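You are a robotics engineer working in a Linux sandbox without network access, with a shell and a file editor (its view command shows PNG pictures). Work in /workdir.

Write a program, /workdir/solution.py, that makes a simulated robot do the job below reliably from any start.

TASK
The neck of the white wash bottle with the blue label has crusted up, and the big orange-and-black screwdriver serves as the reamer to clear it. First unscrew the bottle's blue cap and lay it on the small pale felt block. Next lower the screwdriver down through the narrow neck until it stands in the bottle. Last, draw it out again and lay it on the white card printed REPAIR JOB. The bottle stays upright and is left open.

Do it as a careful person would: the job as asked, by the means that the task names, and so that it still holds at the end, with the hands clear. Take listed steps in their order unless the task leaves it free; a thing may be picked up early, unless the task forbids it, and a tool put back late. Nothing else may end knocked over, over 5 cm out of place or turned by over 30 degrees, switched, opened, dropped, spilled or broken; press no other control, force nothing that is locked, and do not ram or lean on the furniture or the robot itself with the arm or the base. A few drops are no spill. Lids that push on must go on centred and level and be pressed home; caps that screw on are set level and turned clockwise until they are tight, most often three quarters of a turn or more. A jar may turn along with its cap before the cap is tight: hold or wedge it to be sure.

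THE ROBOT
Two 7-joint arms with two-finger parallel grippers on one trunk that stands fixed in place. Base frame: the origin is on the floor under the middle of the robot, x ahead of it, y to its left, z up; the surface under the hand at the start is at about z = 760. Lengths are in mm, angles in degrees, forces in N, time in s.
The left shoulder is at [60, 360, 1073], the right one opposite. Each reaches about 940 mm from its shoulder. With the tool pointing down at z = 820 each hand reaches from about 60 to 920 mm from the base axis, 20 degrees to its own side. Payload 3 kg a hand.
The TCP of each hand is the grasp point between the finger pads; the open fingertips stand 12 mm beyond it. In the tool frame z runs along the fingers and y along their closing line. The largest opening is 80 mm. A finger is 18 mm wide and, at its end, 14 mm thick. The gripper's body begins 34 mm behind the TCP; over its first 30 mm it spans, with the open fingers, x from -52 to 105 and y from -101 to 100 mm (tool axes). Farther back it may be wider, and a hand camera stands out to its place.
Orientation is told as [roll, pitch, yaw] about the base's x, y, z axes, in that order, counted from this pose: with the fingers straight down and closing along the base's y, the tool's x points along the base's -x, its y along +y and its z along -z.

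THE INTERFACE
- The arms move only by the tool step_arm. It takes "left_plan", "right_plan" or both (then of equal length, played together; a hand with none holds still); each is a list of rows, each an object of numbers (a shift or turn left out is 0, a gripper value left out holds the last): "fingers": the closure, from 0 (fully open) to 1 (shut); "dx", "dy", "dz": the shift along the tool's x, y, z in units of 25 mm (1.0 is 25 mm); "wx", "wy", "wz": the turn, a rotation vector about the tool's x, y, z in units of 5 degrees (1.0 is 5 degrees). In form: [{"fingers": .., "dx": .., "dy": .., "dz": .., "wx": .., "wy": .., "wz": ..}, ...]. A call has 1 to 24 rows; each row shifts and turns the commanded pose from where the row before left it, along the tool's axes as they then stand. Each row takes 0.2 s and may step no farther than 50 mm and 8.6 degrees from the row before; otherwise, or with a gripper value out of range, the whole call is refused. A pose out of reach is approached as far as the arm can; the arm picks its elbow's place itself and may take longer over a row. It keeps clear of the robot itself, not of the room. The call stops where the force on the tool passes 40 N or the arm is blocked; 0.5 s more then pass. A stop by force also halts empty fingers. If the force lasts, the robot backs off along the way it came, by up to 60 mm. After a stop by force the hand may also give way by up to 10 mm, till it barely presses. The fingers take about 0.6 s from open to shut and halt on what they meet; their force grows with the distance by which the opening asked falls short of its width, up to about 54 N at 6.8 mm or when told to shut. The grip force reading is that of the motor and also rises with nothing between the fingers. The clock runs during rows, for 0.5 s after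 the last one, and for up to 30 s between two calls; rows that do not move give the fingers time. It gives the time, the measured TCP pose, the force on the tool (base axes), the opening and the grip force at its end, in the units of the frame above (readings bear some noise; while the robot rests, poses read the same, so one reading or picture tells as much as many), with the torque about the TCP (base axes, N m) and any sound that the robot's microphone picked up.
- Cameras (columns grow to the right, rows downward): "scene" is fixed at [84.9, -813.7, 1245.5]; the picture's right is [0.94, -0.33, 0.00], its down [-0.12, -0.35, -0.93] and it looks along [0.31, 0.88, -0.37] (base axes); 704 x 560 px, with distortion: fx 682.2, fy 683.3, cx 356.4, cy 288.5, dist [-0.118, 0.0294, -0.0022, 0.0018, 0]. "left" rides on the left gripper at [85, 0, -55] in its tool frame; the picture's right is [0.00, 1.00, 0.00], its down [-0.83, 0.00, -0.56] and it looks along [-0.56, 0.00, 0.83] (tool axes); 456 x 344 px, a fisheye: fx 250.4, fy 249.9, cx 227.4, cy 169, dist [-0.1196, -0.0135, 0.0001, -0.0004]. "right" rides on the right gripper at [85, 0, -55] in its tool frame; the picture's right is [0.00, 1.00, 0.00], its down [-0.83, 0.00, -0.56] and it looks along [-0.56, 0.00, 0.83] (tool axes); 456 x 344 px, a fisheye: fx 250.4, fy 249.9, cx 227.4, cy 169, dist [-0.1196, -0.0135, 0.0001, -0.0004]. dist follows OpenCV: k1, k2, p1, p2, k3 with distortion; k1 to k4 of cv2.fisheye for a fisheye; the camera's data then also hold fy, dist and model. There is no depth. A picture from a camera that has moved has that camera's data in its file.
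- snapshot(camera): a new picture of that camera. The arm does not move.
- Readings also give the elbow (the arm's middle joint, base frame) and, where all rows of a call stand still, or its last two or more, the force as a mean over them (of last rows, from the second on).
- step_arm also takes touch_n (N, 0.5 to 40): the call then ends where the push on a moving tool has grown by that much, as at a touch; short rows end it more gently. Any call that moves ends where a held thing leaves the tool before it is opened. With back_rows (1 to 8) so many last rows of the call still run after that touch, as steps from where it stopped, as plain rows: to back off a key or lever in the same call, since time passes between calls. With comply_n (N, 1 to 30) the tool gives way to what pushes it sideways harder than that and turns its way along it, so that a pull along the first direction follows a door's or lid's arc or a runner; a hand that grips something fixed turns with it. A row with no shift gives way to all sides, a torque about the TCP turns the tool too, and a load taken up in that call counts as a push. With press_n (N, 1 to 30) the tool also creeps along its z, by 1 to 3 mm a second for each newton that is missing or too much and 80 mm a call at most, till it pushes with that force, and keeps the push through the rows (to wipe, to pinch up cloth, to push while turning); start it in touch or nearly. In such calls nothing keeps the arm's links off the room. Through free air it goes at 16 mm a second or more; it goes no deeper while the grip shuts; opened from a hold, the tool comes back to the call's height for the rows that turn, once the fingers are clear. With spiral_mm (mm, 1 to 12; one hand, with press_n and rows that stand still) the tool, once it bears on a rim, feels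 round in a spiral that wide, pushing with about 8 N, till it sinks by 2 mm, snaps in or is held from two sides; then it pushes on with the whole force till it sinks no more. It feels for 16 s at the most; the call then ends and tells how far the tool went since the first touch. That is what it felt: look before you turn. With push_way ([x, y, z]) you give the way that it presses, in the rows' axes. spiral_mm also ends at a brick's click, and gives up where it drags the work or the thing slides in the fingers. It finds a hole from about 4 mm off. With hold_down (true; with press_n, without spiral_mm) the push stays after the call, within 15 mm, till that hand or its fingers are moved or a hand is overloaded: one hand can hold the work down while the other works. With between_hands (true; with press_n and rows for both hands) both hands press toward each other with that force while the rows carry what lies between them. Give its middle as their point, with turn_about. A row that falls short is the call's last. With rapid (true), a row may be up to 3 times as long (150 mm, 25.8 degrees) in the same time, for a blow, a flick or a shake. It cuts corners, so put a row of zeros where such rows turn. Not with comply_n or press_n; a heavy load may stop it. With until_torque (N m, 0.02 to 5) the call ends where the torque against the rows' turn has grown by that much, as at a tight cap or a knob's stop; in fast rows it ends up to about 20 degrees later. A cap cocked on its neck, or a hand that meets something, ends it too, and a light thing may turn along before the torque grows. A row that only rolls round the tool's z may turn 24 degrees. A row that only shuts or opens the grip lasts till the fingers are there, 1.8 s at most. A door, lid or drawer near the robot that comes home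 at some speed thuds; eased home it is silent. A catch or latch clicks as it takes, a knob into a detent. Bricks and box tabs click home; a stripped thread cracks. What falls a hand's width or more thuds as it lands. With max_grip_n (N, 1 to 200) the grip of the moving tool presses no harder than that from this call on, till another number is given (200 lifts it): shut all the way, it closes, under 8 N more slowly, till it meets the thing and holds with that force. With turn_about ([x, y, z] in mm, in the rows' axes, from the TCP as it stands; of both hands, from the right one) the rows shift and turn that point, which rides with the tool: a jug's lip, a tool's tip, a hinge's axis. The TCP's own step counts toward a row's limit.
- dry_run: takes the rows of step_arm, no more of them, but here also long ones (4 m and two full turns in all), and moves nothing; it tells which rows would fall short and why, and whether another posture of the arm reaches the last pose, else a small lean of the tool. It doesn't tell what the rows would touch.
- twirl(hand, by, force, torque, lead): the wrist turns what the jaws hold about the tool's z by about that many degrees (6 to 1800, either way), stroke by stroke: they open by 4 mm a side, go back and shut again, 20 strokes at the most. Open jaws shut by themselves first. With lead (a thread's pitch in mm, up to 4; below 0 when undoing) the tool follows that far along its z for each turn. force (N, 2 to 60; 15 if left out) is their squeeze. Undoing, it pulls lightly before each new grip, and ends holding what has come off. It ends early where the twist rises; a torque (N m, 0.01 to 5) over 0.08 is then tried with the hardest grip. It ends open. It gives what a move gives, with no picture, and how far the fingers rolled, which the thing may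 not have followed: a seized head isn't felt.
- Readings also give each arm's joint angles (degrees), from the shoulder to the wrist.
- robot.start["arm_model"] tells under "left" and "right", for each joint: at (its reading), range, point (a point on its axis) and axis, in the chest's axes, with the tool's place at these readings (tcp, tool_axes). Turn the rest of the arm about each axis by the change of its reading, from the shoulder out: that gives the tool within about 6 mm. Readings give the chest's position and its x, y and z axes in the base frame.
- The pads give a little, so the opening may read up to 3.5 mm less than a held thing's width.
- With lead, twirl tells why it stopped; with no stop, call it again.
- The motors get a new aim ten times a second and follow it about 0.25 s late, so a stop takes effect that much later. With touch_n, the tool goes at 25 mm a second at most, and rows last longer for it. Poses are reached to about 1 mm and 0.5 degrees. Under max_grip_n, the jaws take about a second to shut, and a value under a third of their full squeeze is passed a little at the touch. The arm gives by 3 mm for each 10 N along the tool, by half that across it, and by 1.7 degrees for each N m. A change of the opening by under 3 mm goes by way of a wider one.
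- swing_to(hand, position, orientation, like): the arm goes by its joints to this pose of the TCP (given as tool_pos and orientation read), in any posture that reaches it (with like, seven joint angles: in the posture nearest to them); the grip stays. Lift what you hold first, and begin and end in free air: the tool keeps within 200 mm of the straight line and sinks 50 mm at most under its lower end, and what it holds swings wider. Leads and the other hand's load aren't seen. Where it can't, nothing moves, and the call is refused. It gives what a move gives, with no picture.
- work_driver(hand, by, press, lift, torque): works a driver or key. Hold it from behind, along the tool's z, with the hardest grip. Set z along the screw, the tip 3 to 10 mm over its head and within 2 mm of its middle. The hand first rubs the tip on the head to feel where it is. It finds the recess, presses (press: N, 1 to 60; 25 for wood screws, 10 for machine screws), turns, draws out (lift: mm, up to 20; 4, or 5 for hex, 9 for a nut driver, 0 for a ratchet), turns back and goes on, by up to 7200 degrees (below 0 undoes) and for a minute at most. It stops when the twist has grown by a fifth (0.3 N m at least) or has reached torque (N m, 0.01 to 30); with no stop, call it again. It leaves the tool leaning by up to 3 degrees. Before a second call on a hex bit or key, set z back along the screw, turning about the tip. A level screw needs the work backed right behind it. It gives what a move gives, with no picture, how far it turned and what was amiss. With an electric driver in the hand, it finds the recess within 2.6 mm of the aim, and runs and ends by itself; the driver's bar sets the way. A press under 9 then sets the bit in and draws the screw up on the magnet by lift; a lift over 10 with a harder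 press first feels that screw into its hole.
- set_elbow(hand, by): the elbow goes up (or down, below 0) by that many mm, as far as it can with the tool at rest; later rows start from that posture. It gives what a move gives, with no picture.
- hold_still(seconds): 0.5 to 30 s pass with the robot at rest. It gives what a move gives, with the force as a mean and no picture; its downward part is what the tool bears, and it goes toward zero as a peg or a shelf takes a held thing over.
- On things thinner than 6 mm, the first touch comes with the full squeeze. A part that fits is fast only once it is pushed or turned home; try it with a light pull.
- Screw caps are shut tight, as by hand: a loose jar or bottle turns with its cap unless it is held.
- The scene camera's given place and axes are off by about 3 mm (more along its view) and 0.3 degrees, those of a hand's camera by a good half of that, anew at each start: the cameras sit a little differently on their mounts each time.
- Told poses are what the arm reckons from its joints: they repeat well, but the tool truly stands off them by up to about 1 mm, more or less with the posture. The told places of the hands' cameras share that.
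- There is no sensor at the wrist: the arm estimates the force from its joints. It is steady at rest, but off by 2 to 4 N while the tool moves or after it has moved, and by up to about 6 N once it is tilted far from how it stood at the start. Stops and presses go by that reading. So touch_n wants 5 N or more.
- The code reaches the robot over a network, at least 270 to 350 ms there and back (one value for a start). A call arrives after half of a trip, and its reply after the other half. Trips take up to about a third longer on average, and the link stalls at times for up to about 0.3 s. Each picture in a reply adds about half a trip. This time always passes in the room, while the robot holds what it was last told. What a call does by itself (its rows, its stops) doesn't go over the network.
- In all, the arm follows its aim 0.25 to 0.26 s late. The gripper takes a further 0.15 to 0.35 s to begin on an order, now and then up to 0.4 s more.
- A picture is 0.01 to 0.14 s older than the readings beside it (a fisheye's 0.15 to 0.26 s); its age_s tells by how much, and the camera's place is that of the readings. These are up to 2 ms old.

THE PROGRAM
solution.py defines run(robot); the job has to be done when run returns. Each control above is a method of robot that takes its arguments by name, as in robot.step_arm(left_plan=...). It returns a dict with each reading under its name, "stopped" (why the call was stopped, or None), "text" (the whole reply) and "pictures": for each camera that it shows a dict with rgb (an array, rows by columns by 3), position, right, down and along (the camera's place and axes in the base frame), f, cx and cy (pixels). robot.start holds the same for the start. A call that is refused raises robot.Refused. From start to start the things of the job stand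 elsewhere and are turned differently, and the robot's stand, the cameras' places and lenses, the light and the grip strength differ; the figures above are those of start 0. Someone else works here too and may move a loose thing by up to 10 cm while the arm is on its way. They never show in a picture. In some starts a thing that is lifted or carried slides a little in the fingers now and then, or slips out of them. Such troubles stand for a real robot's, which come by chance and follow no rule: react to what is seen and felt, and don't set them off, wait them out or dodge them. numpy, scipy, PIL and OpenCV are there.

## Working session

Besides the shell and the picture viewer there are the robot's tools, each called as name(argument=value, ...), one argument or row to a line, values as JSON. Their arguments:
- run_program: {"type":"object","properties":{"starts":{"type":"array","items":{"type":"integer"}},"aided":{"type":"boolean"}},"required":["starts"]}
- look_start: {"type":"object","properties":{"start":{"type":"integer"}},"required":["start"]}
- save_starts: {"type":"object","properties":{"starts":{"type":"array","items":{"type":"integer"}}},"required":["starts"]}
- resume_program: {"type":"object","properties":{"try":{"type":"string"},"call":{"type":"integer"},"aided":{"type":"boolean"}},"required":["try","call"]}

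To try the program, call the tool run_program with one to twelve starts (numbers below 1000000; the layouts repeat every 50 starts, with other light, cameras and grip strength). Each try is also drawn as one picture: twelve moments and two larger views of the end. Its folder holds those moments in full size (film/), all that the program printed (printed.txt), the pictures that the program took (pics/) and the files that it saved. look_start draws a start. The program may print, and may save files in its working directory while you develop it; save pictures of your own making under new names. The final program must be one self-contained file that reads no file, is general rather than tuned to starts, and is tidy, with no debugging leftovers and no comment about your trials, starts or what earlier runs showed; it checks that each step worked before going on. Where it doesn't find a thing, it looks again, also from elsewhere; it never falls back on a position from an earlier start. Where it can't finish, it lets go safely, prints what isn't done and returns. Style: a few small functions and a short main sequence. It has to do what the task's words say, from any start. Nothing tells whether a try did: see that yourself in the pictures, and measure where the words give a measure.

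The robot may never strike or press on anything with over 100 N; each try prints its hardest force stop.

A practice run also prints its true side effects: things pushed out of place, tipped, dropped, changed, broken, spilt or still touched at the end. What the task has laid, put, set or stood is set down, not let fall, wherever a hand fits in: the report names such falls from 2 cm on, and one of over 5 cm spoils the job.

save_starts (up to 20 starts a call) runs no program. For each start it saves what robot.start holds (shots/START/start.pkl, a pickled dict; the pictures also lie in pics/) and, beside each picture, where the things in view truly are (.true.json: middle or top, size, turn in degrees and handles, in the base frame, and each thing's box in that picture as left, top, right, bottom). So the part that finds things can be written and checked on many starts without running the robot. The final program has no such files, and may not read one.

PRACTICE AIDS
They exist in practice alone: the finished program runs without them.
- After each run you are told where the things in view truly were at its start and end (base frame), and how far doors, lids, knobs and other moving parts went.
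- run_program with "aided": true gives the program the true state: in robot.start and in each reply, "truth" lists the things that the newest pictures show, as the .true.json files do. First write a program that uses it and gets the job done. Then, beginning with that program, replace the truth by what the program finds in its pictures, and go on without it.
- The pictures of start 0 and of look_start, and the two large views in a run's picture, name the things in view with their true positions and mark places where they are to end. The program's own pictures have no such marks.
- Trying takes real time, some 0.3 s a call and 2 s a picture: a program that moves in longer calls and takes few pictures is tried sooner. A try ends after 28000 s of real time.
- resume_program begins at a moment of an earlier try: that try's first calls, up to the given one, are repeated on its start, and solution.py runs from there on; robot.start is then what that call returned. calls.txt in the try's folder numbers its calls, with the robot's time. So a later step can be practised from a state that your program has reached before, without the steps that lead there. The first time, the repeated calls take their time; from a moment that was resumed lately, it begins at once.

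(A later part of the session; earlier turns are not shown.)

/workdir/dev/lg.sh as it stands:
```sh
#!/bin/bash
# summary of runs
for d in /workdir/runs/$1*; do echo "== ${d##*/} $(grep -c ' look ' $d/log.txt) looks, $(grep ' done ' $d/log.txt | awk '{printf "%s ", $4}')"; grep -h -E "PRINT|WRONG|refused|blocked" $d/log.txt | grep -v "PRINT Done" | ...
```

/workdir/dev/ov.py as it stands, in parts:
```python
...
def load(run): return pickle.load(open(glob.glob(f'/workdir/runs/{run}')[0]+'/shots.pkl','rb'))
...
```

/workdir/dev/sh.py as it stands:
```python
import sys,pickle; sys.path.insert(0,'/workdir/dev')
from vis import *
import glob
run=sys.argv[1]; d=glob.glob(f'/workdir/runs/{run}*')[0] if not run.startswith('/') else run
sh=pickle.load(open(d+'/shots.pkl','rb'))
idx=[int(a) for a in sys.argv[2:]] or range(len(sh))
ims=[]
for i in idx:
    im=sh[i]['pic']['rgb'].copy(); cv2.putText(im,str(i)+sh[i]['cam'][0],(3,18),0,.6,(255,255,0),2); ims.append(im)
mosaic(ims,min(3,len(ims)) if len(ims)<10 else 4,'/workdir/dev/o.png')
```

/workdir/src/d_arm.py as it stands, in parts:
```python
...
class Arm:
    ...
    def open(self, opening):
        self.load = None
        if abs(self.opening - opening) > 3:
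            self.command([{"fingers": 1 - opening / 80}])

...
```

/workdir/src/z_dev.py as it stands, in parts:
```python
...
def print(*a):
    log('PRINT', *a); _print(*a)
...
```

run_program(
  starts=[66,57,59,60,61,62],
  aided=true,
)

```text
start 66: the program ran to its end; ended at 303 s after 125 calls; force stops 0; side effects: none; picture: runs/014_start66/film.png
truly, at the start (base frame, mm): board wash bottle middle [309.0, 96.0, 839.0], turned -2.0 degrees; felt polishing block middle [289.0, 333.0, 772.0], turned 71.0 degrees; cross screwdriver middle [370.0, 150.0, 775.0], turned 90.0 degrees; wash bottle top [309.0, 96.0, 764.0], turned -2.0 degrees; index card middle [295.0, -102.0, 761.0], turned 0.0 degrees; curing box lid middle [530.0, 340.0, 836.0], turned to -0.0 degrees (shut 0.0, open 105.0); ultrasonic bath lid middle [529.0, 70.0, 883.0], turned to -0.0 degrees (shut 0.0, open 105.0); white UV curing box middle [530.0, 340.0, 794.0], turned 90.0 degrees; blue screen heater plug middle [773.0, -200.0, 860.0], turned -90.0 degrees; blue screen heater middle [530.0, -200.0, 800.0], turned 90.0 degrees; steel ultrasonic bath plug middle [773.0, 70.0, 860.0], turned -90.0 degrees; steel ultrasonic bath middle [530.0, 70.0, 820.0], turned 90.0 degrees; white UV curing box plug middle [773.0, 340.0, 860.0], turned -90.0 degrees; clear glass guard middle [375.0, 350.0, 769.0], turned 87.0 degrees; gold phone middle [375.0, 350.0, 764.0], turned 87.0 degrees; blue bottle cap middle [309.0, 96.0, 913.0], turned -2.0 degrees
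truly, at the end (base frame, mm): board wash bottle middle [309.0, 95.0, 839.0], turned -3.0 degrees; felt polishing block middle [289.0, 333.0, 772.0], turned 71.0 degrees; cross screwdriver middle [314.0, -103.0, 777.0], turned 1.0 degrees; wash bottle top [309.0, 95.0, 764.0], turned -3.0 degrees; index card middle [295.0, -102.0, 761.0], turned 0.0 degrees; mics drawer middle [677.0, -443.0, 944.0], slid to 0.0 (shut 0.0, open 95.0); ports drawer middle [677.0, -526.0, 944.0], slid to 0.0 (shut 0.0, open 95.0)
truly, parts that move: curing box lid turns from 0 (shut) to 105 (open) degrees: -0 at the start, -0 to -0 on the way, -0 at the end; ultrasonic bath lid turns from 0 (shut) to 105 (open) degrees: -0 at the start, -0 to -0 on the way, -0 at the end; mics drawer slides from 0 (shut) to 95 (open) mm: 0 at the start, 0 to 0 on the way, 0 at the end; ports drawer slides from 0 (shut) to 95 (open) mm: 0 at the start, 0 to 0 on the way, 0 at the end; battery charger key slides from 0 (shut) to 2 (open) mm: -0 at the start, -0 to -0 on the way, -0 at the end; curing box key slides from 0 (shut) to 2 (open) mm: -0 at the start, -0 to -0 on the way, -0 at the end; ultrasonic bath key slides from 0 (shut) to 2 (open) mm: -0 at the start, -0 to -0 on the way, -0 at the end; screen heater key slides from 0 (shut) to 2 (open) mm: -0 at the start, -0 to -0 on the way, -0 at the end
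Done.

start 57: the program ran to its end; ended at 210 s after 96 calls; force stops 0; side effects: none; picture: runs/014_start57/film.png
truly, at the start (base frame, mm): board wash bottle middle [387.0, 1.0, 839.0], turned -102.0 degrees; felt polishing block middle [401.0, 125.0, 772.0], turned 154.0 degrees; cross screwdriver middle [470.0, 150.0, 775.0], turned 90.0 degrees; wash bottle top [387.0, 1.0, 764.0], turned -102.0 degrees; index card middle [385.0, -120.0, 761.0], turned 90.0 degrees; blue screen heater middle [630.0, -200.0, 800.0], turned 90.0 degrees; screen heater key middle [554.0, -230.0, 788.0], slid to -0.0 (shut 0.0, open 2.0); mics drawer middle [777.0, -443.0, 944.0], slid to 0.0 (shut 0.0, open 95.0); ultrasonic bath lid middle [629.0, 70.0, 883.0], turned to -0.0 degrees (shut 0.0, open 105.0); cracked screen middle [465.0, -230.0, 768.0], turned 94.0 degrees; red broken phone middle [465.0, -230.0, 763.0], turned 94.0 degrees; curing box lid middle [630.0, 340.0, 836.0], turned to -0.0 degrees (shut 0.0, open 105.0); cameras drawer middle [777.0, -443.0, 866.0], slid to 0.0 (shut 0.0, open 95.0); blue bottle cap middle [387.0, 1.0, 913.0], turned -102.0 degrees; ports drawer middle [777.0, -526.0, 944.0], slid to 0.0 (shut 0.0, open 95.0); blue screen heater plug middle [873.0, -200.0, 860.0], turned -90.0 degrees
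truly, at the end (base frame, mm): board wash bottle middle [389.0, 1.0, 839.0], turned -104.0 degrees; felt polishing block middle [401.0, 125.0, 772.0], turned 154.0 degrees; cross screwdriver middle [391.0, -103.0, 775.0], turned 63.0 degrees; wash bottle top [389.0, 1.0, 764.0], turned -104.0 degrees; index card middle [385.0, -120.0, 761.0], turned 90.0 degrees
truly, parts that move: screen heater key slides from 0 (shut) to 2 (open) mm: -0 at the start, -0 to -0 on the way, -0 at the end; mics drawer slides from 0 (shut) to 95 (open) mm: 0 at the start, 0 to 0 on the way, 0 at the end; ultrasonic bath lid turns from 0 (shut) to 105 (open) degrees: -0 at the start, -0 to -0 on the way, -0 at the end; curing box lid turns from 0 (shut) to 105 (open) degrees: -0 at the start, -0 to -0 on the way, -0 at the end; cameras drawer slides from 0 (shut) to 95 (open) mm: 0 at the start, 0 to 0 on the way, 0 at the end; ports drawer slides from 0 (shut) to 95 (open) mm: 0 at the start, 0 to 0 on the way, 0 at the end; curing box key slides from 0 (shut) to 2 (open) mm: -0 at the start, -0 to -0 on the way, -0 at the end; ultrasonic bath key slides from 0 (shut) to 2 (open) mm: -0 at the start, -0 to -0 on the way, -0 at the end
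Done.

start 59: the program ran to its end; ended at 177 s after 69 calls; force stops 1, the hardest at 46 N; side effects: none; picture: runs/014_start59/film.png
truly, at the start (base frame, mm): board wash bottle middle [398.0, 203.0, 839.0], turned 136.0 degrees; felt polishing block middle [376.0, 384.0, 772.0], turned -122.0 degrees; cross screwdriver middle [470.0, 150.0, 775.0], turned 90.0 degrees; wash bottle top [398.0, 203.0, 764.0], turned 136.0 degrees; index card middle [461.0, -60.0, 761.0], turned -176.0 degrees; ultrasonic bath lid middle [629.0, 70.0, 883.0], turned to -0.0 degrees (shut 0.0, open 105.0); blue bottle cap middle [398.0, 203.0, 913.0], turned 136.0 degrees; ultrasonic bath key middle [576.0, 40.0, 787.0], slid to -0.0 (shut 0.0, open 2.0); steel ultrasonic bath middle [630.0, 70.0, 820.0], turned 90.0 degrees; curing box lid middle [630.0, 340.0, 836.0], turned to -0.0 degrees (shut 0.0, open 105.0); blue screen heater middle [630.0, -200.0, 800.0], turned 90.0 degrees; clear glass guard middle [475.0, 350.0, 769.0], turned 87.0 degrees; gold phone middle [475.0, 350.0, 764.0], turned 87.0 degrees; screen heater key middle [554.0, -230.0, 788.0], slid to -0.0 (shut 0.0, open 2.0); curing box key middle [566.0, 310.0, 785.0], slid to -0.0 (shut 0.0, open 2.0); toothbrush middle [490.0, 550.0, 768.0], turned 90.0 degrees
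truly, at the end (base frame, mm): board wash bottle middle [399.0, 204.0, 839.0], turned 144.0 degrees; felt polishing block middle [376.0, 384.0, 772.0], turned -122.0 degrees; cross screwdriver middle [538.0, 143.0, 775.0], turned 72.0 degrees; wash bottle top [399.0, 204.0, 764.0], turned 144.0 degrees; index card middle [461.0, -60.0, 761.0], turned -176.0 degrees
truly, parts that move: ultrasonic bath lid turns from 0 (shut) to 105 (open) degrees: -0 at the start, -0 to -0 on the way, -0 at the end; ultrasonic bath key slides from 0 (shut) to 2 (open) mm: -0 at the start, -0 to -0 on the way, -0 at the end; curing box lid turns from 0 (shut) to 105 (open) degrees: -0 at the start, -0 to -0 on the way, -0 at the end; screen heater key slides from 0 (shut) to 2 (open) mm: -0 at the start, -0 to -0 on the way, -0 at the end; curing box key slides from 0 (shut) to 2 (open) mm: -0 at the start, -0 to -0 on the way, -0 at the end; battery charger key slides from 0 (shut) to 2 (open) mm: -0 at the start, -0 to -0 on the way, -0 at the end; mics drawer slides from 0 (shut) to 95 (open) mm: 0 at the start, 0 to 0 on the way, 0 at the end; cameras drawer slides from 0 (shut) to 95 (open) mm: 0 at the start, 0 to 0 on the way, 0 at the end
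While trying to stand the screwdriver in the bottle: the right hand fell short: stopped in row 4 (right hand): the force on the tool passed its limit at 46 N (the readings are from after the stop); the commanded pose is now the measured one.
While trying to stand the screwdriver in the bottle: a thing has moved.
While trying to stand the screwdriver in the bottle: there is no way to pick up the driver.
While trying to stand the screwdriver in the bottle: there is no way to pick up the driver.
While trying to stand the screwdriver in the bottle: there is no way to pick up the driver.
While trying to stand the screwdriver in the bottle: there is no way to pick up the driver.
While trying to stand the screwdriver in the bottle: there is no way to pick up the driver.
Not done: stand the screwdriver in the bottle; draw the screwdriver out and lay it on the card; see that everything is still in its place

start 60: the program ran to its end; ended at 267 s after 112 calls; force stops 0; side effects: none; picture: runs/014_start60/film.png
truly, at the start (base frame, mm): board wash bottle middle [385.0, -131.0, 839.0], turned -27.0 degrees; felt polishing block middle [300.0, 325.0, 772.0], turned -5.0 degrees; cross screwdriver middle [392.0, 43.0, 775.0], turned 114.0 degrees; wash bottle top [385.0, -131.0, 764.0], turned -27.0 degrees; index card middle [320.0, -369.0, 761.0], turned 89.0 degrees; blue bottle cap middle [385.0, -131.0, 913.0], turned -27.0 degrees; ultrasonic bath lid middle [579.0, 20.0, 883.0], turned to -0.0 degrees (shut 0.0, open 105.0); screen heater key middle [504.0, -280.0, 788.0], slid to -0.0 (shut 0.0, open 2.0); cracked screen middle [415.0, -280.0, 768.0], turned 94.0 degrees; red broken phone middle [415.0, -280.0, 763.0], turned 94.0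 degrees; blue screen heater middle [580.0, -250.0, 800.0], turned 90.0 degrees; ultrasonic bath key middle [526.0, -10.0, 787.0], slid to -0.0 (shut 0.0, open 2.0); steel ultrasonic bath middle [580.0, 20.0, 820.0], turned 90.0 degrees; mics drawer middle [727.0, -493.0, 944.0], slid to 0.0 (shut 0.0, open 95.0); curing box key middle [516.0, 260.0, 785.0], slid to -0.0 (shut 0.0, open 2.0); curing box lid middle [580.0, 290.0, 836.0], turned to -0.0 degrees (shut 0.0, open 105.0)
truly, at the end (base frame, mm): board wash bottle middle [385.0, -130.0, 839.0], turned -26.0 degrees; felt polishing block middle [300.0, 325.0, 772.0], turned -5.0 degrees; cross screwdriver middle [333.0, -385.0, 778.0], turned -79.0 degrees; wash bottle top [385.0, -130.0, 764.0], turned -26.0 degrees; index card middle [321.0, -369.0, 761.0], turned 89.0 degrees; mics drawer middle [727.0, -493.0, 944.0], slid to 0.0 (shut 0.0, open 95.0); ports drawer middle [727.0, -576.0, 944.0], slid to 0.0 (shut 0.0, open 95.0)
truly, parts that move: ultrasonic bath lid turns from 0 (shut) to 105 (open) degrees: -0 at the start, -0 to -0 on the way, -0 at the end; screen heater key slides from 0 (shut) to 2 (open) mm: -0 at the start, -0 to -0 on the way, -0 at the end; ultrasonic bath key slides from 0 (shut) to 2 (open) mm: -0 at the start, -0 to -0 on the way, -0 at the end; mics drawer slides from 0 (shut) to 95 (open) mm: 0 at the start, 0 to 0 on the way, 0 at the end; curing box key slides from 0 (shut) to 2 (open) mm: -0 at the start, -0 to -0 on the way, -0 at the end; curing box lid turns from 0 (shut) to 105 (open) degrees: -0 at the start, -0 to -0 on the way, -0 at the end; ports drawer slides from 0 (shut) to 95 (open) mm: 0 at the start, 0 to 0 on the way, 0 at the end; battery charger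 key slides from 0 (shut) to 2 (open) mm: -0 at the start, -0 to -0 on the way, -0 at the end
Done.

start 61: the program ran to its end; ended at 238 s after 104 calls; force stops 0; side effects: none; picture: runs/014_start61/film.png
truly, at the start (base frame, mm): board wash bottle middle [389.0, -4.0, 839.0], turned -90.0 degrees; felt polishing block middle [305.0, 335.0, 772.0], turned -116.0 degrees; cross screwdriver middle [420.0, 150.0, 775.0], turned 90.0 degrees; wash bottle top [389.0, -4.0, 764.0], turned -90.0 degrees; index card middle [335.0, -120.0, 761.0], turned 90.0 degrees; mics drawer middle [727.0, -444.0, 944.0], slid to 0.0 (shut 0.0, open 95.0); cameras drawer middle [727.0, -444.0, 866.0], slid to 0.0 (shut 0.0, open 95.0); blue screen heater middle [580.0, -200.0, 800.0], turned 90.0 degrees; ports drawer middle [727.0, -527.0, 944.0], slid to 0.0 (shut 0.0, open 95.0); grey spares cabinet middle [732.0, -485.0, 880.0], turned 90.0 degrees; screen heater key middle [503.0, -230.0, 788.0], slid to -0.0 (shut 0.0, open 2.0); ultrasonic bath lid middle [579.0, 70.0, 883.0], turned to -0.0 degrees (shut 0.0, open 105.0); blue screen heater plug middle [823.0, -200.0, 860.0], turned -90.0 degrees; curing box lid middle [580.0, 340.0, 836.0], turned to -0.0 degrees (shut 0.0, open 105.0); blue bottle cap middle [389.0, -4.0, 913.0], turned -90.0 degrees; speakers drawer middle [727.0, -527.0, 866.0], slid to 0.0 (shut 0.0, open 95.0)
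truly, at the end (base frame, mm): board wash bottle middle [383.0, -15.0, 839.0], turned -89.0 degrees; felt polishing block middle [305.0, 335.0, 772.0], turned -116.0 degrees; cross screwdriver middle [350.0, -106.0, 778.0], turned 45.0 degrees; wash bottle top [383.0, -15.0, 764.0], turned -89.0 degrees; index card middle [335.0, -120.0, 761.0], turned 90.0 degrees; mics drawer middle [727.0, -444.0, 944.0], slid to 0.0 (shut 0.0, open 95.0); ports drawer middle [727.0, -527.0, 944.0], slid to 0.0 (shut 0.0, open 95.0)
truly, parts that move: mics drawer slides from 0 (shut) to 95 (open) mm: 0 at the start, 0 to 0 on the way, 0 at the end; cameras drawer slides from 0 (shut) to 95 (open) mm: 0 at the start, 0 to 0 on the way, 0 at the end; ports drawer slides from 0 (shut) to 95 (open) mm: 0 at the start, 0 to 0 on the way, 0 at the end; screen heater key slides from 0 (shut) to 2 (open) mm: -0 at the start, -0 to -0 on the way, -0 at the end; ultrasonic bath lid turns from 0 (shut) to 105 (open) degrees: -0 at the start, -0 to -0 on the way, -0 at the end; curing box lid turns from 0 (shut) to 105 (open) degrees: -0 at the start, -0 to -0 on the way, -0 at the end; speakers drawer slides from 0 (shut) to 95 (open) mm: 0 at the start, 0 to 0 on the way, 0 at the end; curing box key slides from 0 (shut) to 2 (open) mm: -0 at the start, -0 to -0 on the way, -0 at the end
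Done.

start 62: the program ran to its end; ended at 233 s after 97 calls; force stops 0; side effects: none; picture: runs/014_start62/film.png
truly, at the start (base frame, mm): board wash bottle middle [432.0, -26.0, 839.0], turned 0.0 degrees; felt polishing block middle [384.0, 260.0, 772.0], turned -114.0 degrees; cross screwdriver middle [470.0, 150.0, 775.0], turned 90.0 degrees; wash bottle top [432.0, -26.0, 764.0], turned 0.0 degrees; index card middle [370.0, -178.0, 761.0], turned 92.0 degrees; blue bottle cap middle [432.0, -26.0, 913.0], turned 0.0 degrees; curing box lid middle [630.0, 340.0, 836.0], turned to -0.0 degrees (shut 0.0, open 105.0); ultrasonic bath lid middle [629.0, 70.0, 883.0], turned to -0.0 degrees (shut 0.0, open 105.0); cracked screen middle [465.0, -230.0, 768.0], turned 94.0 degrees; red broken phone middle [465.0, -230.0, 763.0], turned 94.0 degrees; blue screen heater middle [630.0, -200.0, 800.0], turned 90.0 degrees; white UV curing box middle [630.0, 340.0, 794.0], turned 90.0 degrees; clear glass guard middle [475.0, 350.0, 769.0], turned 87.0 degrees; steel ultrasonic bath middle [630.0, 70.0, 820.0], turned 90.0 degrees; gold phone middle [475.0, 350.0, 764.0], turned 87.0 degrees; mics drawer middle [777.0, -443.0, 944.0], slid to 0.0 (shut 0.0, open 95.0)
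truly, at the end (base frame, mm): board wash bottle middle [432.0, -26.0, 839.0], turned 0.0 degrees; felt polishing block middle [384.0, 260.0, 772.0], turned -114.0 degrees; cross screwdriver middle [370.0, -197.0, 777.0], turned -87.0 degrees; wash bottle top [432.0, -26.0, 764.0], turned 0.0 degrees; index card middle [370.0, -178.0, 761.0], turned 92.0 degrees
truly, parts that move: curing box lid turns from 0 (shut) to 105 (open) degrees: -0 at the start, -0 to -0 on the way, -0 at the end; ultrasonic bath lid turns from 0 (shut) to 105 (open) degrees: -0 at the start, -0 to -0 on the way, -0 at the end; mics drawer slides from 0 (shut) to 95 (open) mm: 0 at the start, 0 to 0 on the way, 0 at the end; battery charger key slides from 0 (shut) to 2 (open) mm: -0 at the start, -0 to -0 on the way, -0 at the end; curing box key slides from 0 (shut) to 2 (open) mm: -0 at the start, -0 to -0 on the way, -0 at the end; ultrasonic bath key slides from 0 (shut) to 2 (open) mm: -0 at the start, -0 to -0 on the way, -0 at the end; screen heater key slides from 0 (shut) to 2 (open) mm: -0 at the start, -0 to -0 on the way, -0 at the end; cameras drawer slides from 0 (shut) to 95 (open) mm: 0 at the start, 0 to 0 on the way, 0 at the end
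Done.
```

```bash
cd /workdir && dev/lg.sh 014; sed -n '/done open_bottle/,$p' runs/014_start59/log.txt | cut -c1-200 | head -60
```

```text
== 014_start57 22 looks, 106.10 153.60 194.30 202.70 209.60 
== 014_start59 17 looks, 112.40 177.20 
 17.9 PRINT While trying to stand the screwdriver in the bottle: the right hand fell short: stopped in row 4 (right hand): the force on the tool passed its limit at 46 N (the readings are from after t
 21.6 PRINT While trying to stand the screwdriver in the bottle: a thing has moved.
 25.2 PRINT While trying to stand the screwdriver in the bottle: there is no way to pick up the driver.
 28.7 PRINT While trying to stand the screwdriver in the bottle: there is no way to pick up the driver.
 32.3 PRINT While trying to stand the screwdriver in the bottle: there is no way to pick up the driver.
 35.7 PRINT While trying to stand the screwdriver in the bottle: there is no way to pick up the driver.
 39.5 PRINT While trying to stand the screwdriver in the bottle: there is no way to pick up the driver.
 39.5 PRINT Not done: stand the screwdriver in the bottle; draw the screwdriver out and lay it on the card; see that everything is still in its place
== 014_start60 22 looks, 148.70 205.30 250.30 260.40 266.90 
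== 014_start61 21 looks, 120.50 175.10 218.80 231.00 237.90 
== 014_start62 21 looks, 121.00 170.60 214.40 224.90 232.60 
== 014_start66 24 looks, 145.20 240.90 284.90 296.20 303.30 
 15.1 refused R it found no way there; nothing moved
 13.5 done open_bottle 112.40
 16.9 enter R cost 5.90 [463.3 100.8 776.6 | -124 124 6] gap 7.09 links 72.55 [26 40 21 114 -22 25 -28]
 16.9 slide L [374 383 970] miss 0.68 0.26 [136 45 -135 165 37 56 -64] F [0 -0 -0] 
 17.1 swing L [539 214 1022] [112 21 -103 130 38 63 -57] off 0.93 
 17.1 swing L [620 94 1323] [85 -4 -68 94 38 69 -51] off 5.16 
 17.1 swing L [586 312 1291] [39 -15 -37 105 18 76 -25] off 1.57 
 17.1 swing L [476 471 1278] [-14 -25 -0 115 -0 85 0] off 0.70 
 17.1 swing R [463 101 967] [19 18 30 115 -8 45 -36] off 2.11 
 17.1 look 9 R t 131.20
 17.5 recognise driver 2.24 lying [469.9 150.5 773.0 | -72 -71 -68] 1
 17.5    err [-0.1, 0.5, 0.0]
 17.5 slide R [465 100 857] miss 1.09 0.57 [23 30 26 117 -14 32 -34] F [0 -2 2] 
 17.5 look 10 R t 133.70
 17.9 recognise driver 1.90 lying [471.3 149.7 773.0 | -72 -71 -68] 1
 17.9    err [1.3, -0.3, 0.0]
 17.9 slide R [466 100 857] miss 1.34 0.35 [23 30 25 117 -15 33 -33] F [2 0 2] 
 17.9 slide R [466 100 777] miss 25.57 2.67 [28 36 19 115 -20 25 -28] F [1 -2 -0] stopped in row 4 (right hand): the force on the tool passed its limit at 46 N (the readings are from after the stop); 
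 17.9 PRINT While trying to stand the screwdriver in the bottle: the right hand fell short: stopped in row 4 (right hand): the force on the tool passed its limit at 46 N (the readings are from after t
 17.9 slide R [466 100 857] miss 2.62 1.08 [22 30 26 116 -14 33 -34] F [-0 -1 0] 
 17.9 slide R [463 101 967] miss 0.40 0.33 [18 18 31 115 -7 45 -37] F [1 0 -0] 
 21.1 enter L cost 5.85 [466.0 99.4 776.5 | -113 -113 -26] gap 6.19 links 71.07 [23 30 14 126 -38 49 -22]
 21.2 swing R [476 -472 1278] [-13 -25 -1 115 -0 85 1] off 1.80 
 21.2 swing L [466 99 967] [20 6 20 126 -24 68 -37] off 0.59 
 21.2 look 11 L t 148.50
 21.6 recognise driver 1.19 lying [535.8 144.9 773.0 | -83 -63 -79] 1
 21.6    err [-2.2, 1.9, 0.0]
 21.6 PRINT While trying to stand the screwdriver in the bottle: a thing has moved.
 22.1 enter L cost 7.30 [544.1 144.9 1009.6 | -0 -162 -0] gap 103.65 links 73.26 [9 10 13 113 5 74 21]
 22.2 swing L [544 145 1010] [13 10 10 112 6 74 20] off 3.35 
 22.2 look 12 L t 152.30
 23.5 recognise driver 2.22 lying [534.0 142.9 773.0 | -84 -63 -79] 1
 23.5    err [-4.0, -0.1, 0.0]
 25.2 PRINT While trying to stand the screwdriver in the bottle: there is no way to pick up the driver.
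 25.7 enter L cost 6.86 [542.3 142.9 1009.6 | -0 -162 -0] gap 103.99 links 73.26 [13 10 10 113 5 74 20]
 25.8 look 13 L t 152.30
 27.1 recognise driver 2.21 lying [534.3 142.9 773.0 | -84 -63 -79] 1
 27.1    err [-3.7, -0.1, 0.0]
 28.7 PRINT While trying to stand the screwdriver in the bottle: there is no way to pick up the driver.
 28.7 slide L [542 143 1010] miss 0.52 0.29 [13 10 10 113 5 74 21] F [1 -0 0] 
 29.3 enter L cost 6.86 [542.5 142.9 1009.6 | -0 -162 -0] gap 103.90 links 73.26 [13 10 10 113 5 74 20]
 29.3 look 14 L t 160.80
 30.6 recognise driver 2.21 lying [534.9 143.7 773.0 | -84 -63 -79] 1
 30.6    err [-3.1, 0.7, 0.0]
 32.3 PRINT While trying to stand the screwdriver in the bottle: there is no way to pick up the driver.
 32.9 enter L cost 6.86 [543.2 143.7 1009.6 | -0 -162 -0] gap 103.78 links 73.26 [13 10 10 113 5 74 20]
 32.9 look 15 L t 160.80
 34.3 recognise driver 2.24 lying [534.9 143.7 773.0 | -84 -63 -79] 1
 34.3    err [-3.1, 0.7, 0.0]
 35.7 PRINT While trying to stand the screwdriver in the bottle: there is no way to pick up the driver.
 35.7 slide L [543 144 1010] miss 0.28 0.49 [13 10 10 112 5 74 20] F [1 -0 0] 
 36.3 enter L cost 6.86 [543.2 143.7 1009.6 | -0 -162 -0] gap 103.77 links 73.26 [13 10 10 113 5 74 20]
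 36.3 look 16 L t 169.80
 37.7 recognise driver 2.19 lying [534.6 143.7 773.0 | -84 -63 -79] 1
 37.7    err [-3.4, 0.7, 0.0]
 39.5 PRINT While trying to stand the screwdriver in the bottle: there is no way to pick up the driver.
 39.5 slide L [543 144 1010] miss 0.20 0.19 [13 10 10 113 5 74 20] F [1 -0 0] 
 39.5 swing L [476 471 1278] [-15 -25 -0 115 -0 85 0] off 0.30 
 39.5 done stand_down 177.20
 39.5 PRINT Not done: stand the screwdriver in the bottle; draw the screwdriver out and lay it on the card; see that everything is still in its place
```

View /workdir/runs/014_start59/film.png

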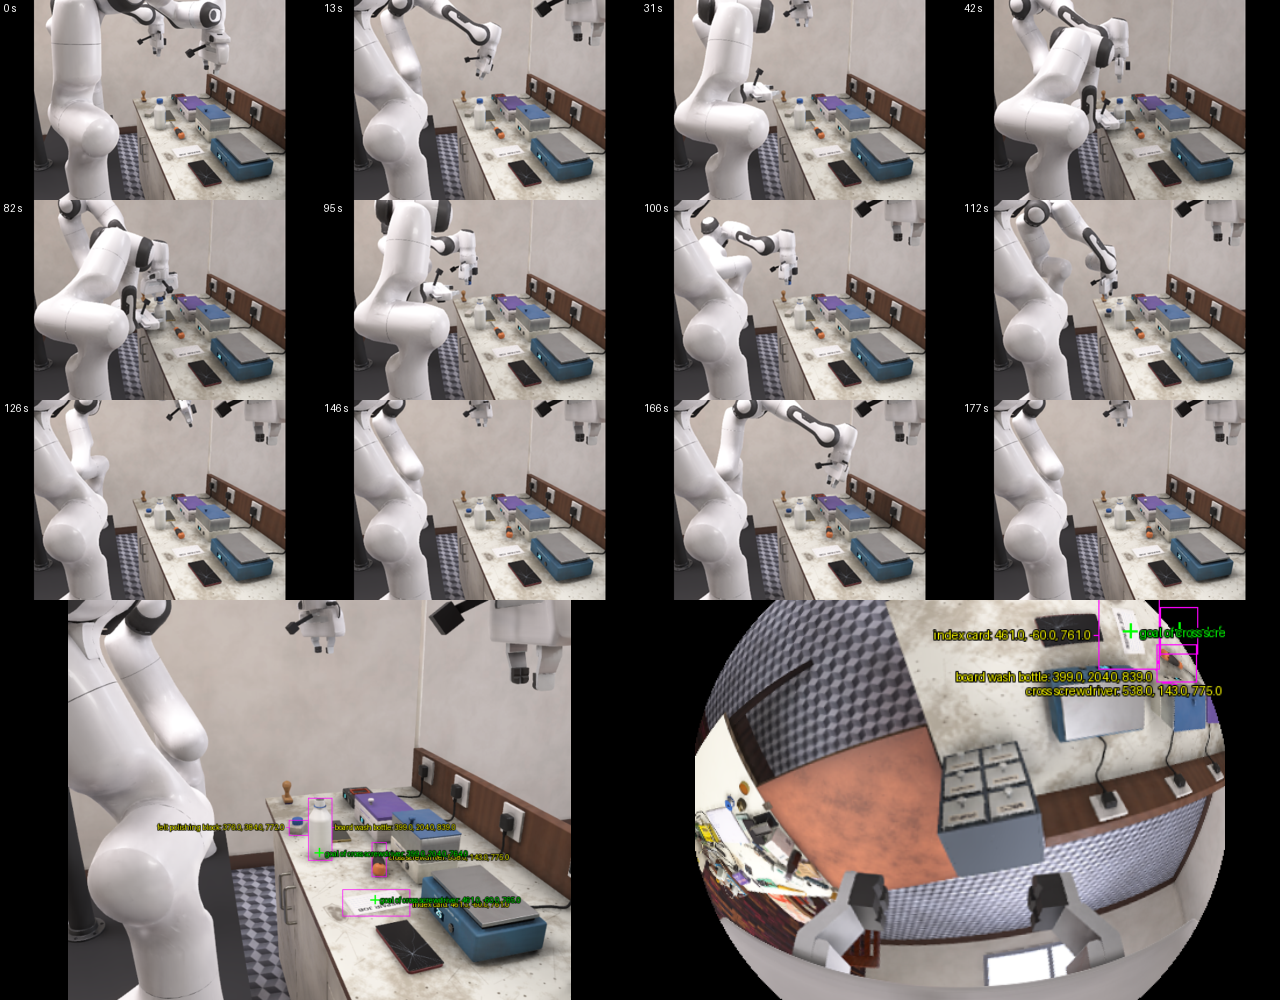

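```bash
cd /workdir && cat > dev/mv.py <<'E'
import sys,pickle,glob,numpy as np
for d in sorted(glob.glob('/workdir/runs/'+sys.argv[1]+'*')):
    try: sh=pickle.load(open(d+'/shots.pkl','rb'))
    except Exception: continue
    last={}; o=[]
    for i,s in enumerate(sh):
        for n,t in s['truth'].items():
            c=np.array(t['centre'])
            if n in last and n in('bottle','block','card') and (np.linalg.norm(c-last[n][0])>3.5 or abs((t['yaw']-last[n][1]+180)%360-180)>6): o.append(f"{n}@{i} {(c-last[n][0]).astype(int).tolist()} {t['yaw']-last[n][1]:.0f}deg")
            if n in last and n in('driver','cap') and c[2]<800 and last[n][0][2]<800 and np.linalg.norm(c-last[n][0])>3.5: o.append(f"{n}@{i} {(c-last[n][0]).astype(int).tolist()} {t['yaw']-last[n][1]:.0f}deg")
            last[n]=(c,t['yaw'])
    print(d.split('/')[-1],'; '.join(o))
E
python dev/mv.py '01[1-4]'; sed -n '/done stand_driver/,/done lay_driver/p' runs/014_start61/log.txt | cut -c1-170; grep -A8 "lower.*True" runs/014_start61/log.txt | sed -n 11,20p | cut -c1-170
```

```text
011_start0 
011_start13 
012_start13 
012_start51 
012_start52 
012_start53 
012_start54 
012_start56 
013_start102 bottle@4 [0, -4, 0] 0deg; driver@11 [8, -2, 0] -10deg
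013_start55 
013_start58 
013_start66 
013_start68 
013_start70 
013_start76 
013_start78 
013_start81 
013_start82 
014_start57 
014_start59 bottle@6 [1, 0, 0] 8deg; driver@11 [68, -7, 0] -18deg
014_start60 
014_start61 bottle@6 [-6, -9, 0] 1deg
014_start62 
014_start66 driver@11 [-100, -456, 0] 10deg
 20.7 done stand_driver 175.10
 22.9 enter L cost 3.38 [384.0 -15.5 966.9 | 44 -98 28] gap 12.00 links 72.85 [13 18 14 126 63 85 40]
 22.9 slide L [384 -15 1132] miss 1.36 0.14 [16 -0 10 123 64 95 -127] F [-1 1 1] 
 23.0 swing R [476 -472 1278] [-13 -25 -2 115 -1 85 1] off 2.20 
 23.0 swing L [415 7 1102] [14 6 8 120 61 96 -70] off 1.70 
 23.0 swing L [441 33 1070] [10 11 10 118 58 98 -12] off 0.22 
 23.0 swing L [463 61 1037] [7 17 8 116 56 99 45] off 0.70 
 23.0 look 16 L t 189.80
 24.0 recognise driver 1.93 standing [383.8 -13.4 917.0 | -164 -68 0] 2
 24.0    err [0.8, 1.6, 0.0]
 24.0 slide L [428 26 967] miss 0.79 0.16 [10 21 11 121 58 90 38] F [-3 1 0] 
 24.0 look 17 L t 192.70
 25.0 recognise driver 2.03 standing [383.6 -13.0 917.0 | -164 -68 1] 2
 25.0    err [0.6, 2.0, 0.0]
 25.0 slide L [427 27 967] miss 0.43 0.18 [10 21 11 121 58 90 38] F [-1 2 1] 
 25.0 slide L [385 -15 967] miss 0.97 0.22 [14 18 14 126 63 85 38] F [-2 1 0] 
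 25.0 grip left 32.40
 25.0 slide L [387 -19 1102] miss 1.05 0.22 [12 4 14 124 65 95 51] F [0 1 -1] 
 25.3 enter L cost 5.64 [314.6 -143.7 777.6 | -63 157 7] gap 13.70 links 58.82 [106 43 -39 119 26 35 95]
 25.4 swing L [484 79 1197] [38 -9 -11 111 17 81 38] off 0.62 
 25.4 swing L [422 -53 1046] [75 6 -30 115 12 67 70] off 4.32 
 25.4 swing L [315 -144 968] [118 20 -55 119 6 54 104] off 2.57 
 25.4 look 18 L t 207.20
 25.8 recognise card 2.34 lying [337.4 -118.6 760.0 | 0 0 90] 1
 25.8    err [2.4, 1.4, 0.0]
 25.8 slide L [315 -141 858] miss 0.76 0.12 [110 32 -45 121 16 41 101] F [0 1 -1] 
 25.8 slide L [315 -141 784] miss 1.39 0.20 [104 40 -38 119 23 35 98] F [-1 -1 1] 
 25.8 slide L [315 -141 765] miss 14.39 0.20 [104 41 -37 119 23 34 98] F [1 -0 -0] stopped in row 7 (left hand): the force on the tool changed by as much as was asked; th
 25.8 lower left True 1.38
 25.8 slide L [315 -141 878] miss 0.65 0.28 [111 29 -46 122 14 43 102] F [1 -1 -1] 
 25.8 look 19 L t 218.80
 26.1 recognise driver 1.94 lying [352.0 -104.5 773.0 | -104 -43 -99] 1
 26.1    err [2.0, 1.5, 0.0]
 26.5 recognise card 1.51 lying [337.1 -118.4 760.0 | 0 0 89] 1
 26.5    err [2.1, 1.6, 0.0]
 26.5 done lay_driver 218.80
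 20.3 lower left True -2.40
 20.3 slide L [419 20 972] miss 1.07 0.28 [15 17 8 123 58 87 -139] F [-1 2 0] 
 20.4 look 15 R t 175.10
 20.7 recognise driver 1.97 standing [382.3 -12.7 917.0 | -164 68 5] 1
 20.7    err [-0.7, 2.3, -0.0]
 20.7 done stand_driver 175.10
 22.9 enter L cost 3.38 [384.0 -15.5 966.9 | 44 -98 28] gap 12.00 links 72.85 [13 18 14 126 63 85 40]
 22.9 slide L [384 -15 1132] miss 1.36 0.14 [16 -0 10 123 64 95 -127] F [-1 1 1] 
 23.0 swing R [476 -472 1278] [-13 -25 -2 115 -1 85 1] off 2.20 
--
```

```bash
cd /workdir && sed -n '1,/done open_bottle/p' runs/014_start61/log.txt | cut -c1-170 | sed -n '22,60p';  sed -n '/done open_bottle/,/grip/p' runs/014_start66/log.txt | cut -c1-170 | tail -4; sed -n '/grip left [0-9]\.[0-9]/,/grip/p' runs/014_start66/log.txt | cut -c1-170;  python dev/sh.py 014_start61 4 5 6 7 8 9
```

```text
 10.5 recognise card 1.21 lying [337.7 -121.6 760.0 | 0 0 89] 2
 10.5    err [2.7, -1.6, 0.0]
 12.9 enter L cost 4.77 [385.2 -6.0 822.2 | 129 -0 125] gap 9.48 links 52.92 [59 35 12 139 -112 92 -9]
 12.9 slide L [381 138 1012] miss 0.59 0.34 [14 -14 16 141 13 70 22] F [1 -2 1] 
 12.9 swing L [381 238 1112] [9 -27 8 137 8 87 14] off 0.56 
 12.9 swing L [354 188 1027] [36 -13 18 145 -40 88 -6] off 1.24 
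 13.0 swing L [255 -6 987] [60 2 32 153 -88 90 -25] off 6.55 
 13.0 look 3 L t 31.10
 13.1 recognise bottle 2.06 shut [385.7 -2.7 760.0 | 0 0 0] 1
 13.1    err [-3.3, 1.3, 0.0]
 13.1 slide L [325 -3 822] miss 0.44 0.27 [63 35 16 142 -104 96 -7] F [-1 2 3] 
 13.1 enter R cost 3.29 [391.2 -6.0 919.5 | 180 -0 0] gap 12.81 links 38.38 [-39 58 90 134 -66 68 -89]
 13.2 swing R [499 -206 1003] [-30 14 59 117 -24 88 -48] off 1.30 
 13.2 swing R [391 -6 1150] [-44 53 116 118 -46 91 -97] off 0.54 
 13.2 swing R [391 -6 1030] [-44 55 104 130 -54 78 -94] off 1.91 
 13.2 look 4 R t 41.80
 13.3 recognise bottle 2.45 shut [389.2 -5.1 760.0 | 0 0 0] 1
 13.3    err [0.2, -1.1, 0.0]
 13.3 slide L [328 -5 822] miss 0.46 0.41 [62 35 16 142 -105 95 -7] F [-2 0 2] 
 13.3 slide L [383 -5 822] miss 0.62 0.21 [59 35 12 139 -112 92 -8] F [1 0 5] 
 13.3 grip left 59.30
 13.3 slide R [389 -5 980] miss 0.71 0.41 [-42 56 98 133 -59 73 -92] F [1 1 2] 
 13.4 look 5 R t 49.30
 13.5 recognise bottle 2.36 shut [390.7 -7.0 760.0 | 0 0 0] 1
 13.5    err [1.7, -1.0, 0.0]
 13.5 slide R [391 -7 980] miss 0.44 0.20 [-42 56 98 133 -59 73 -92] F [-0 2 1] 
 13.5 slide R [391 -7 920] miss 0.80 0.20 [-39 57 89 134 -66 67 -89] F [-1 0 3] 
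 13.5 grip right 30.70
 13.5 twirl .1, 1226.2]
chest position: [-0.1, -0.1, 1072.9]
chest axes: [[1.0, 0.0, 0.0], [0.0, 1.0, 0.0], [0.0, 0.0, 1.0]]
fingers rolled: -281.0
strokes: 4
stopped: it has come off its thread and is still held 30.70
 13.5 slide R [390 -6 998] miss 1.02 0.10 [-42 60 101 132 -60 78 -191] F [-0 0 -0] 
 13.6 slide L [328 -5 822] miss 0.52 0.30 [62 35 16 141 -105 96 -7] F [-1 3 5] 
 13.6 slide L [255 -6 987] miss 0.82 0.26 [65 2 27 154 -88 89 -25] F [-1 2 3] 
 13.6 look 6 R t 92.80
 13.7 recognise bottle 1.47 open [383.4 -15.7 760.0 | 0 0 90] 1
 21.6    err [-2.9, -2.7, 0.0]
 21.6 slide L [373 202 855] miss 0.63 0.17 [39 -4 -13 163 -15 25 -50] F [-1 -0 1] 
 21.6 slide L [373 202 775] miss 0.61 0.52 [39 14 -13 161 -17 8 -47] F [-0 -2 1] 
 21.6 grip left 5.00
 21.6 grip left 5.00
 21.6 slide L [373 202 965] miss 0.77 0.02 [40 -24 -12 160 -14 48 -52] F [1 -0 -1] 
 22.3 enter L cost 7.89 [263.1 -255.6 775.1 | -113 -134 -6] gap 13.42 links 72.30 [57 46 17 97 -18 46 3]
 22.3 swing L [263 -256 965] [54 28 21 96 -12 64 -1] off 0.26 
 22.3 slide L [263 -256 835] miss 0.98 0.32 [56 39 18 99 -16 51 2] F [0 -1 1] 
 22.3 slide L [263 -256 781] miss 0.61 0.43 [56 46 17 97 -18 46 2] F [-1 -1 1] 
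 22.3 slide L [263 -256 762] miss 13.21 0.44 [57 46 17 97 -18 46 3] F [1 -1 2] stopped in row 7 (left hand): the force on the tool changed by as much as was asked; the co
 22.3 lower left True 0.21
 22.3 slide L [263 -256 875] miss 0.48 0.10 [55 36 20 99 -15 54 1] F [2 -2 1] 
 22.3 look 11 L t 188.80
 22.7 recognise driver 1.93 lying [267.6 -307.8 773.0 | -65 -76 -61] 1
 22.7    err [-2.4, -1.8, 0.0]
 27.5 enter L cost 2.82 [275.4 -357.2 776.6 | -114 -133 -6] gap 12.07 links 71.54 [64 65 16 61 -17 63 -1]
 27.5 slide L [263 -256 965] miss 0.85 0.14 [53 28 22 96 -12 64 -1] F [-1 -0 -1] 
 27.5 swing L [275 -357 967] [62 51 20 58 -16 80 -2] off 1.92 
 27.5 look 12 L t 198.30
 27.9 recognise driver 2.06 lying [267.1 -308.7 773.0 | -64 -76 -61] 1
 27.9    err [-2.9, -2.7, 0.0]
 27.9 slide L [275 -358 857] miss 0.56 0.03 [50 64 42 61 -40 74 8] F [0 -0 1] 
 27.9 look 13 L t 201.60
 28.2 recognise driver 1.80 lying [268.2 -307.8 773.0 | -65 -76 -61] 1
 28.2    err [-1.8, -1.8, 0.0]
 28.3 slide L [276 -357 857] miss 0.63 0.38 [50 64 42 62 -40 74 8] F [0 0 1] 
 28.3 slide L [276 -357 777] miss 0.56 0.19 [52 71 39 59 -41 68 8] F [1 -1 0] 
 28.3 grip left 32.30
```

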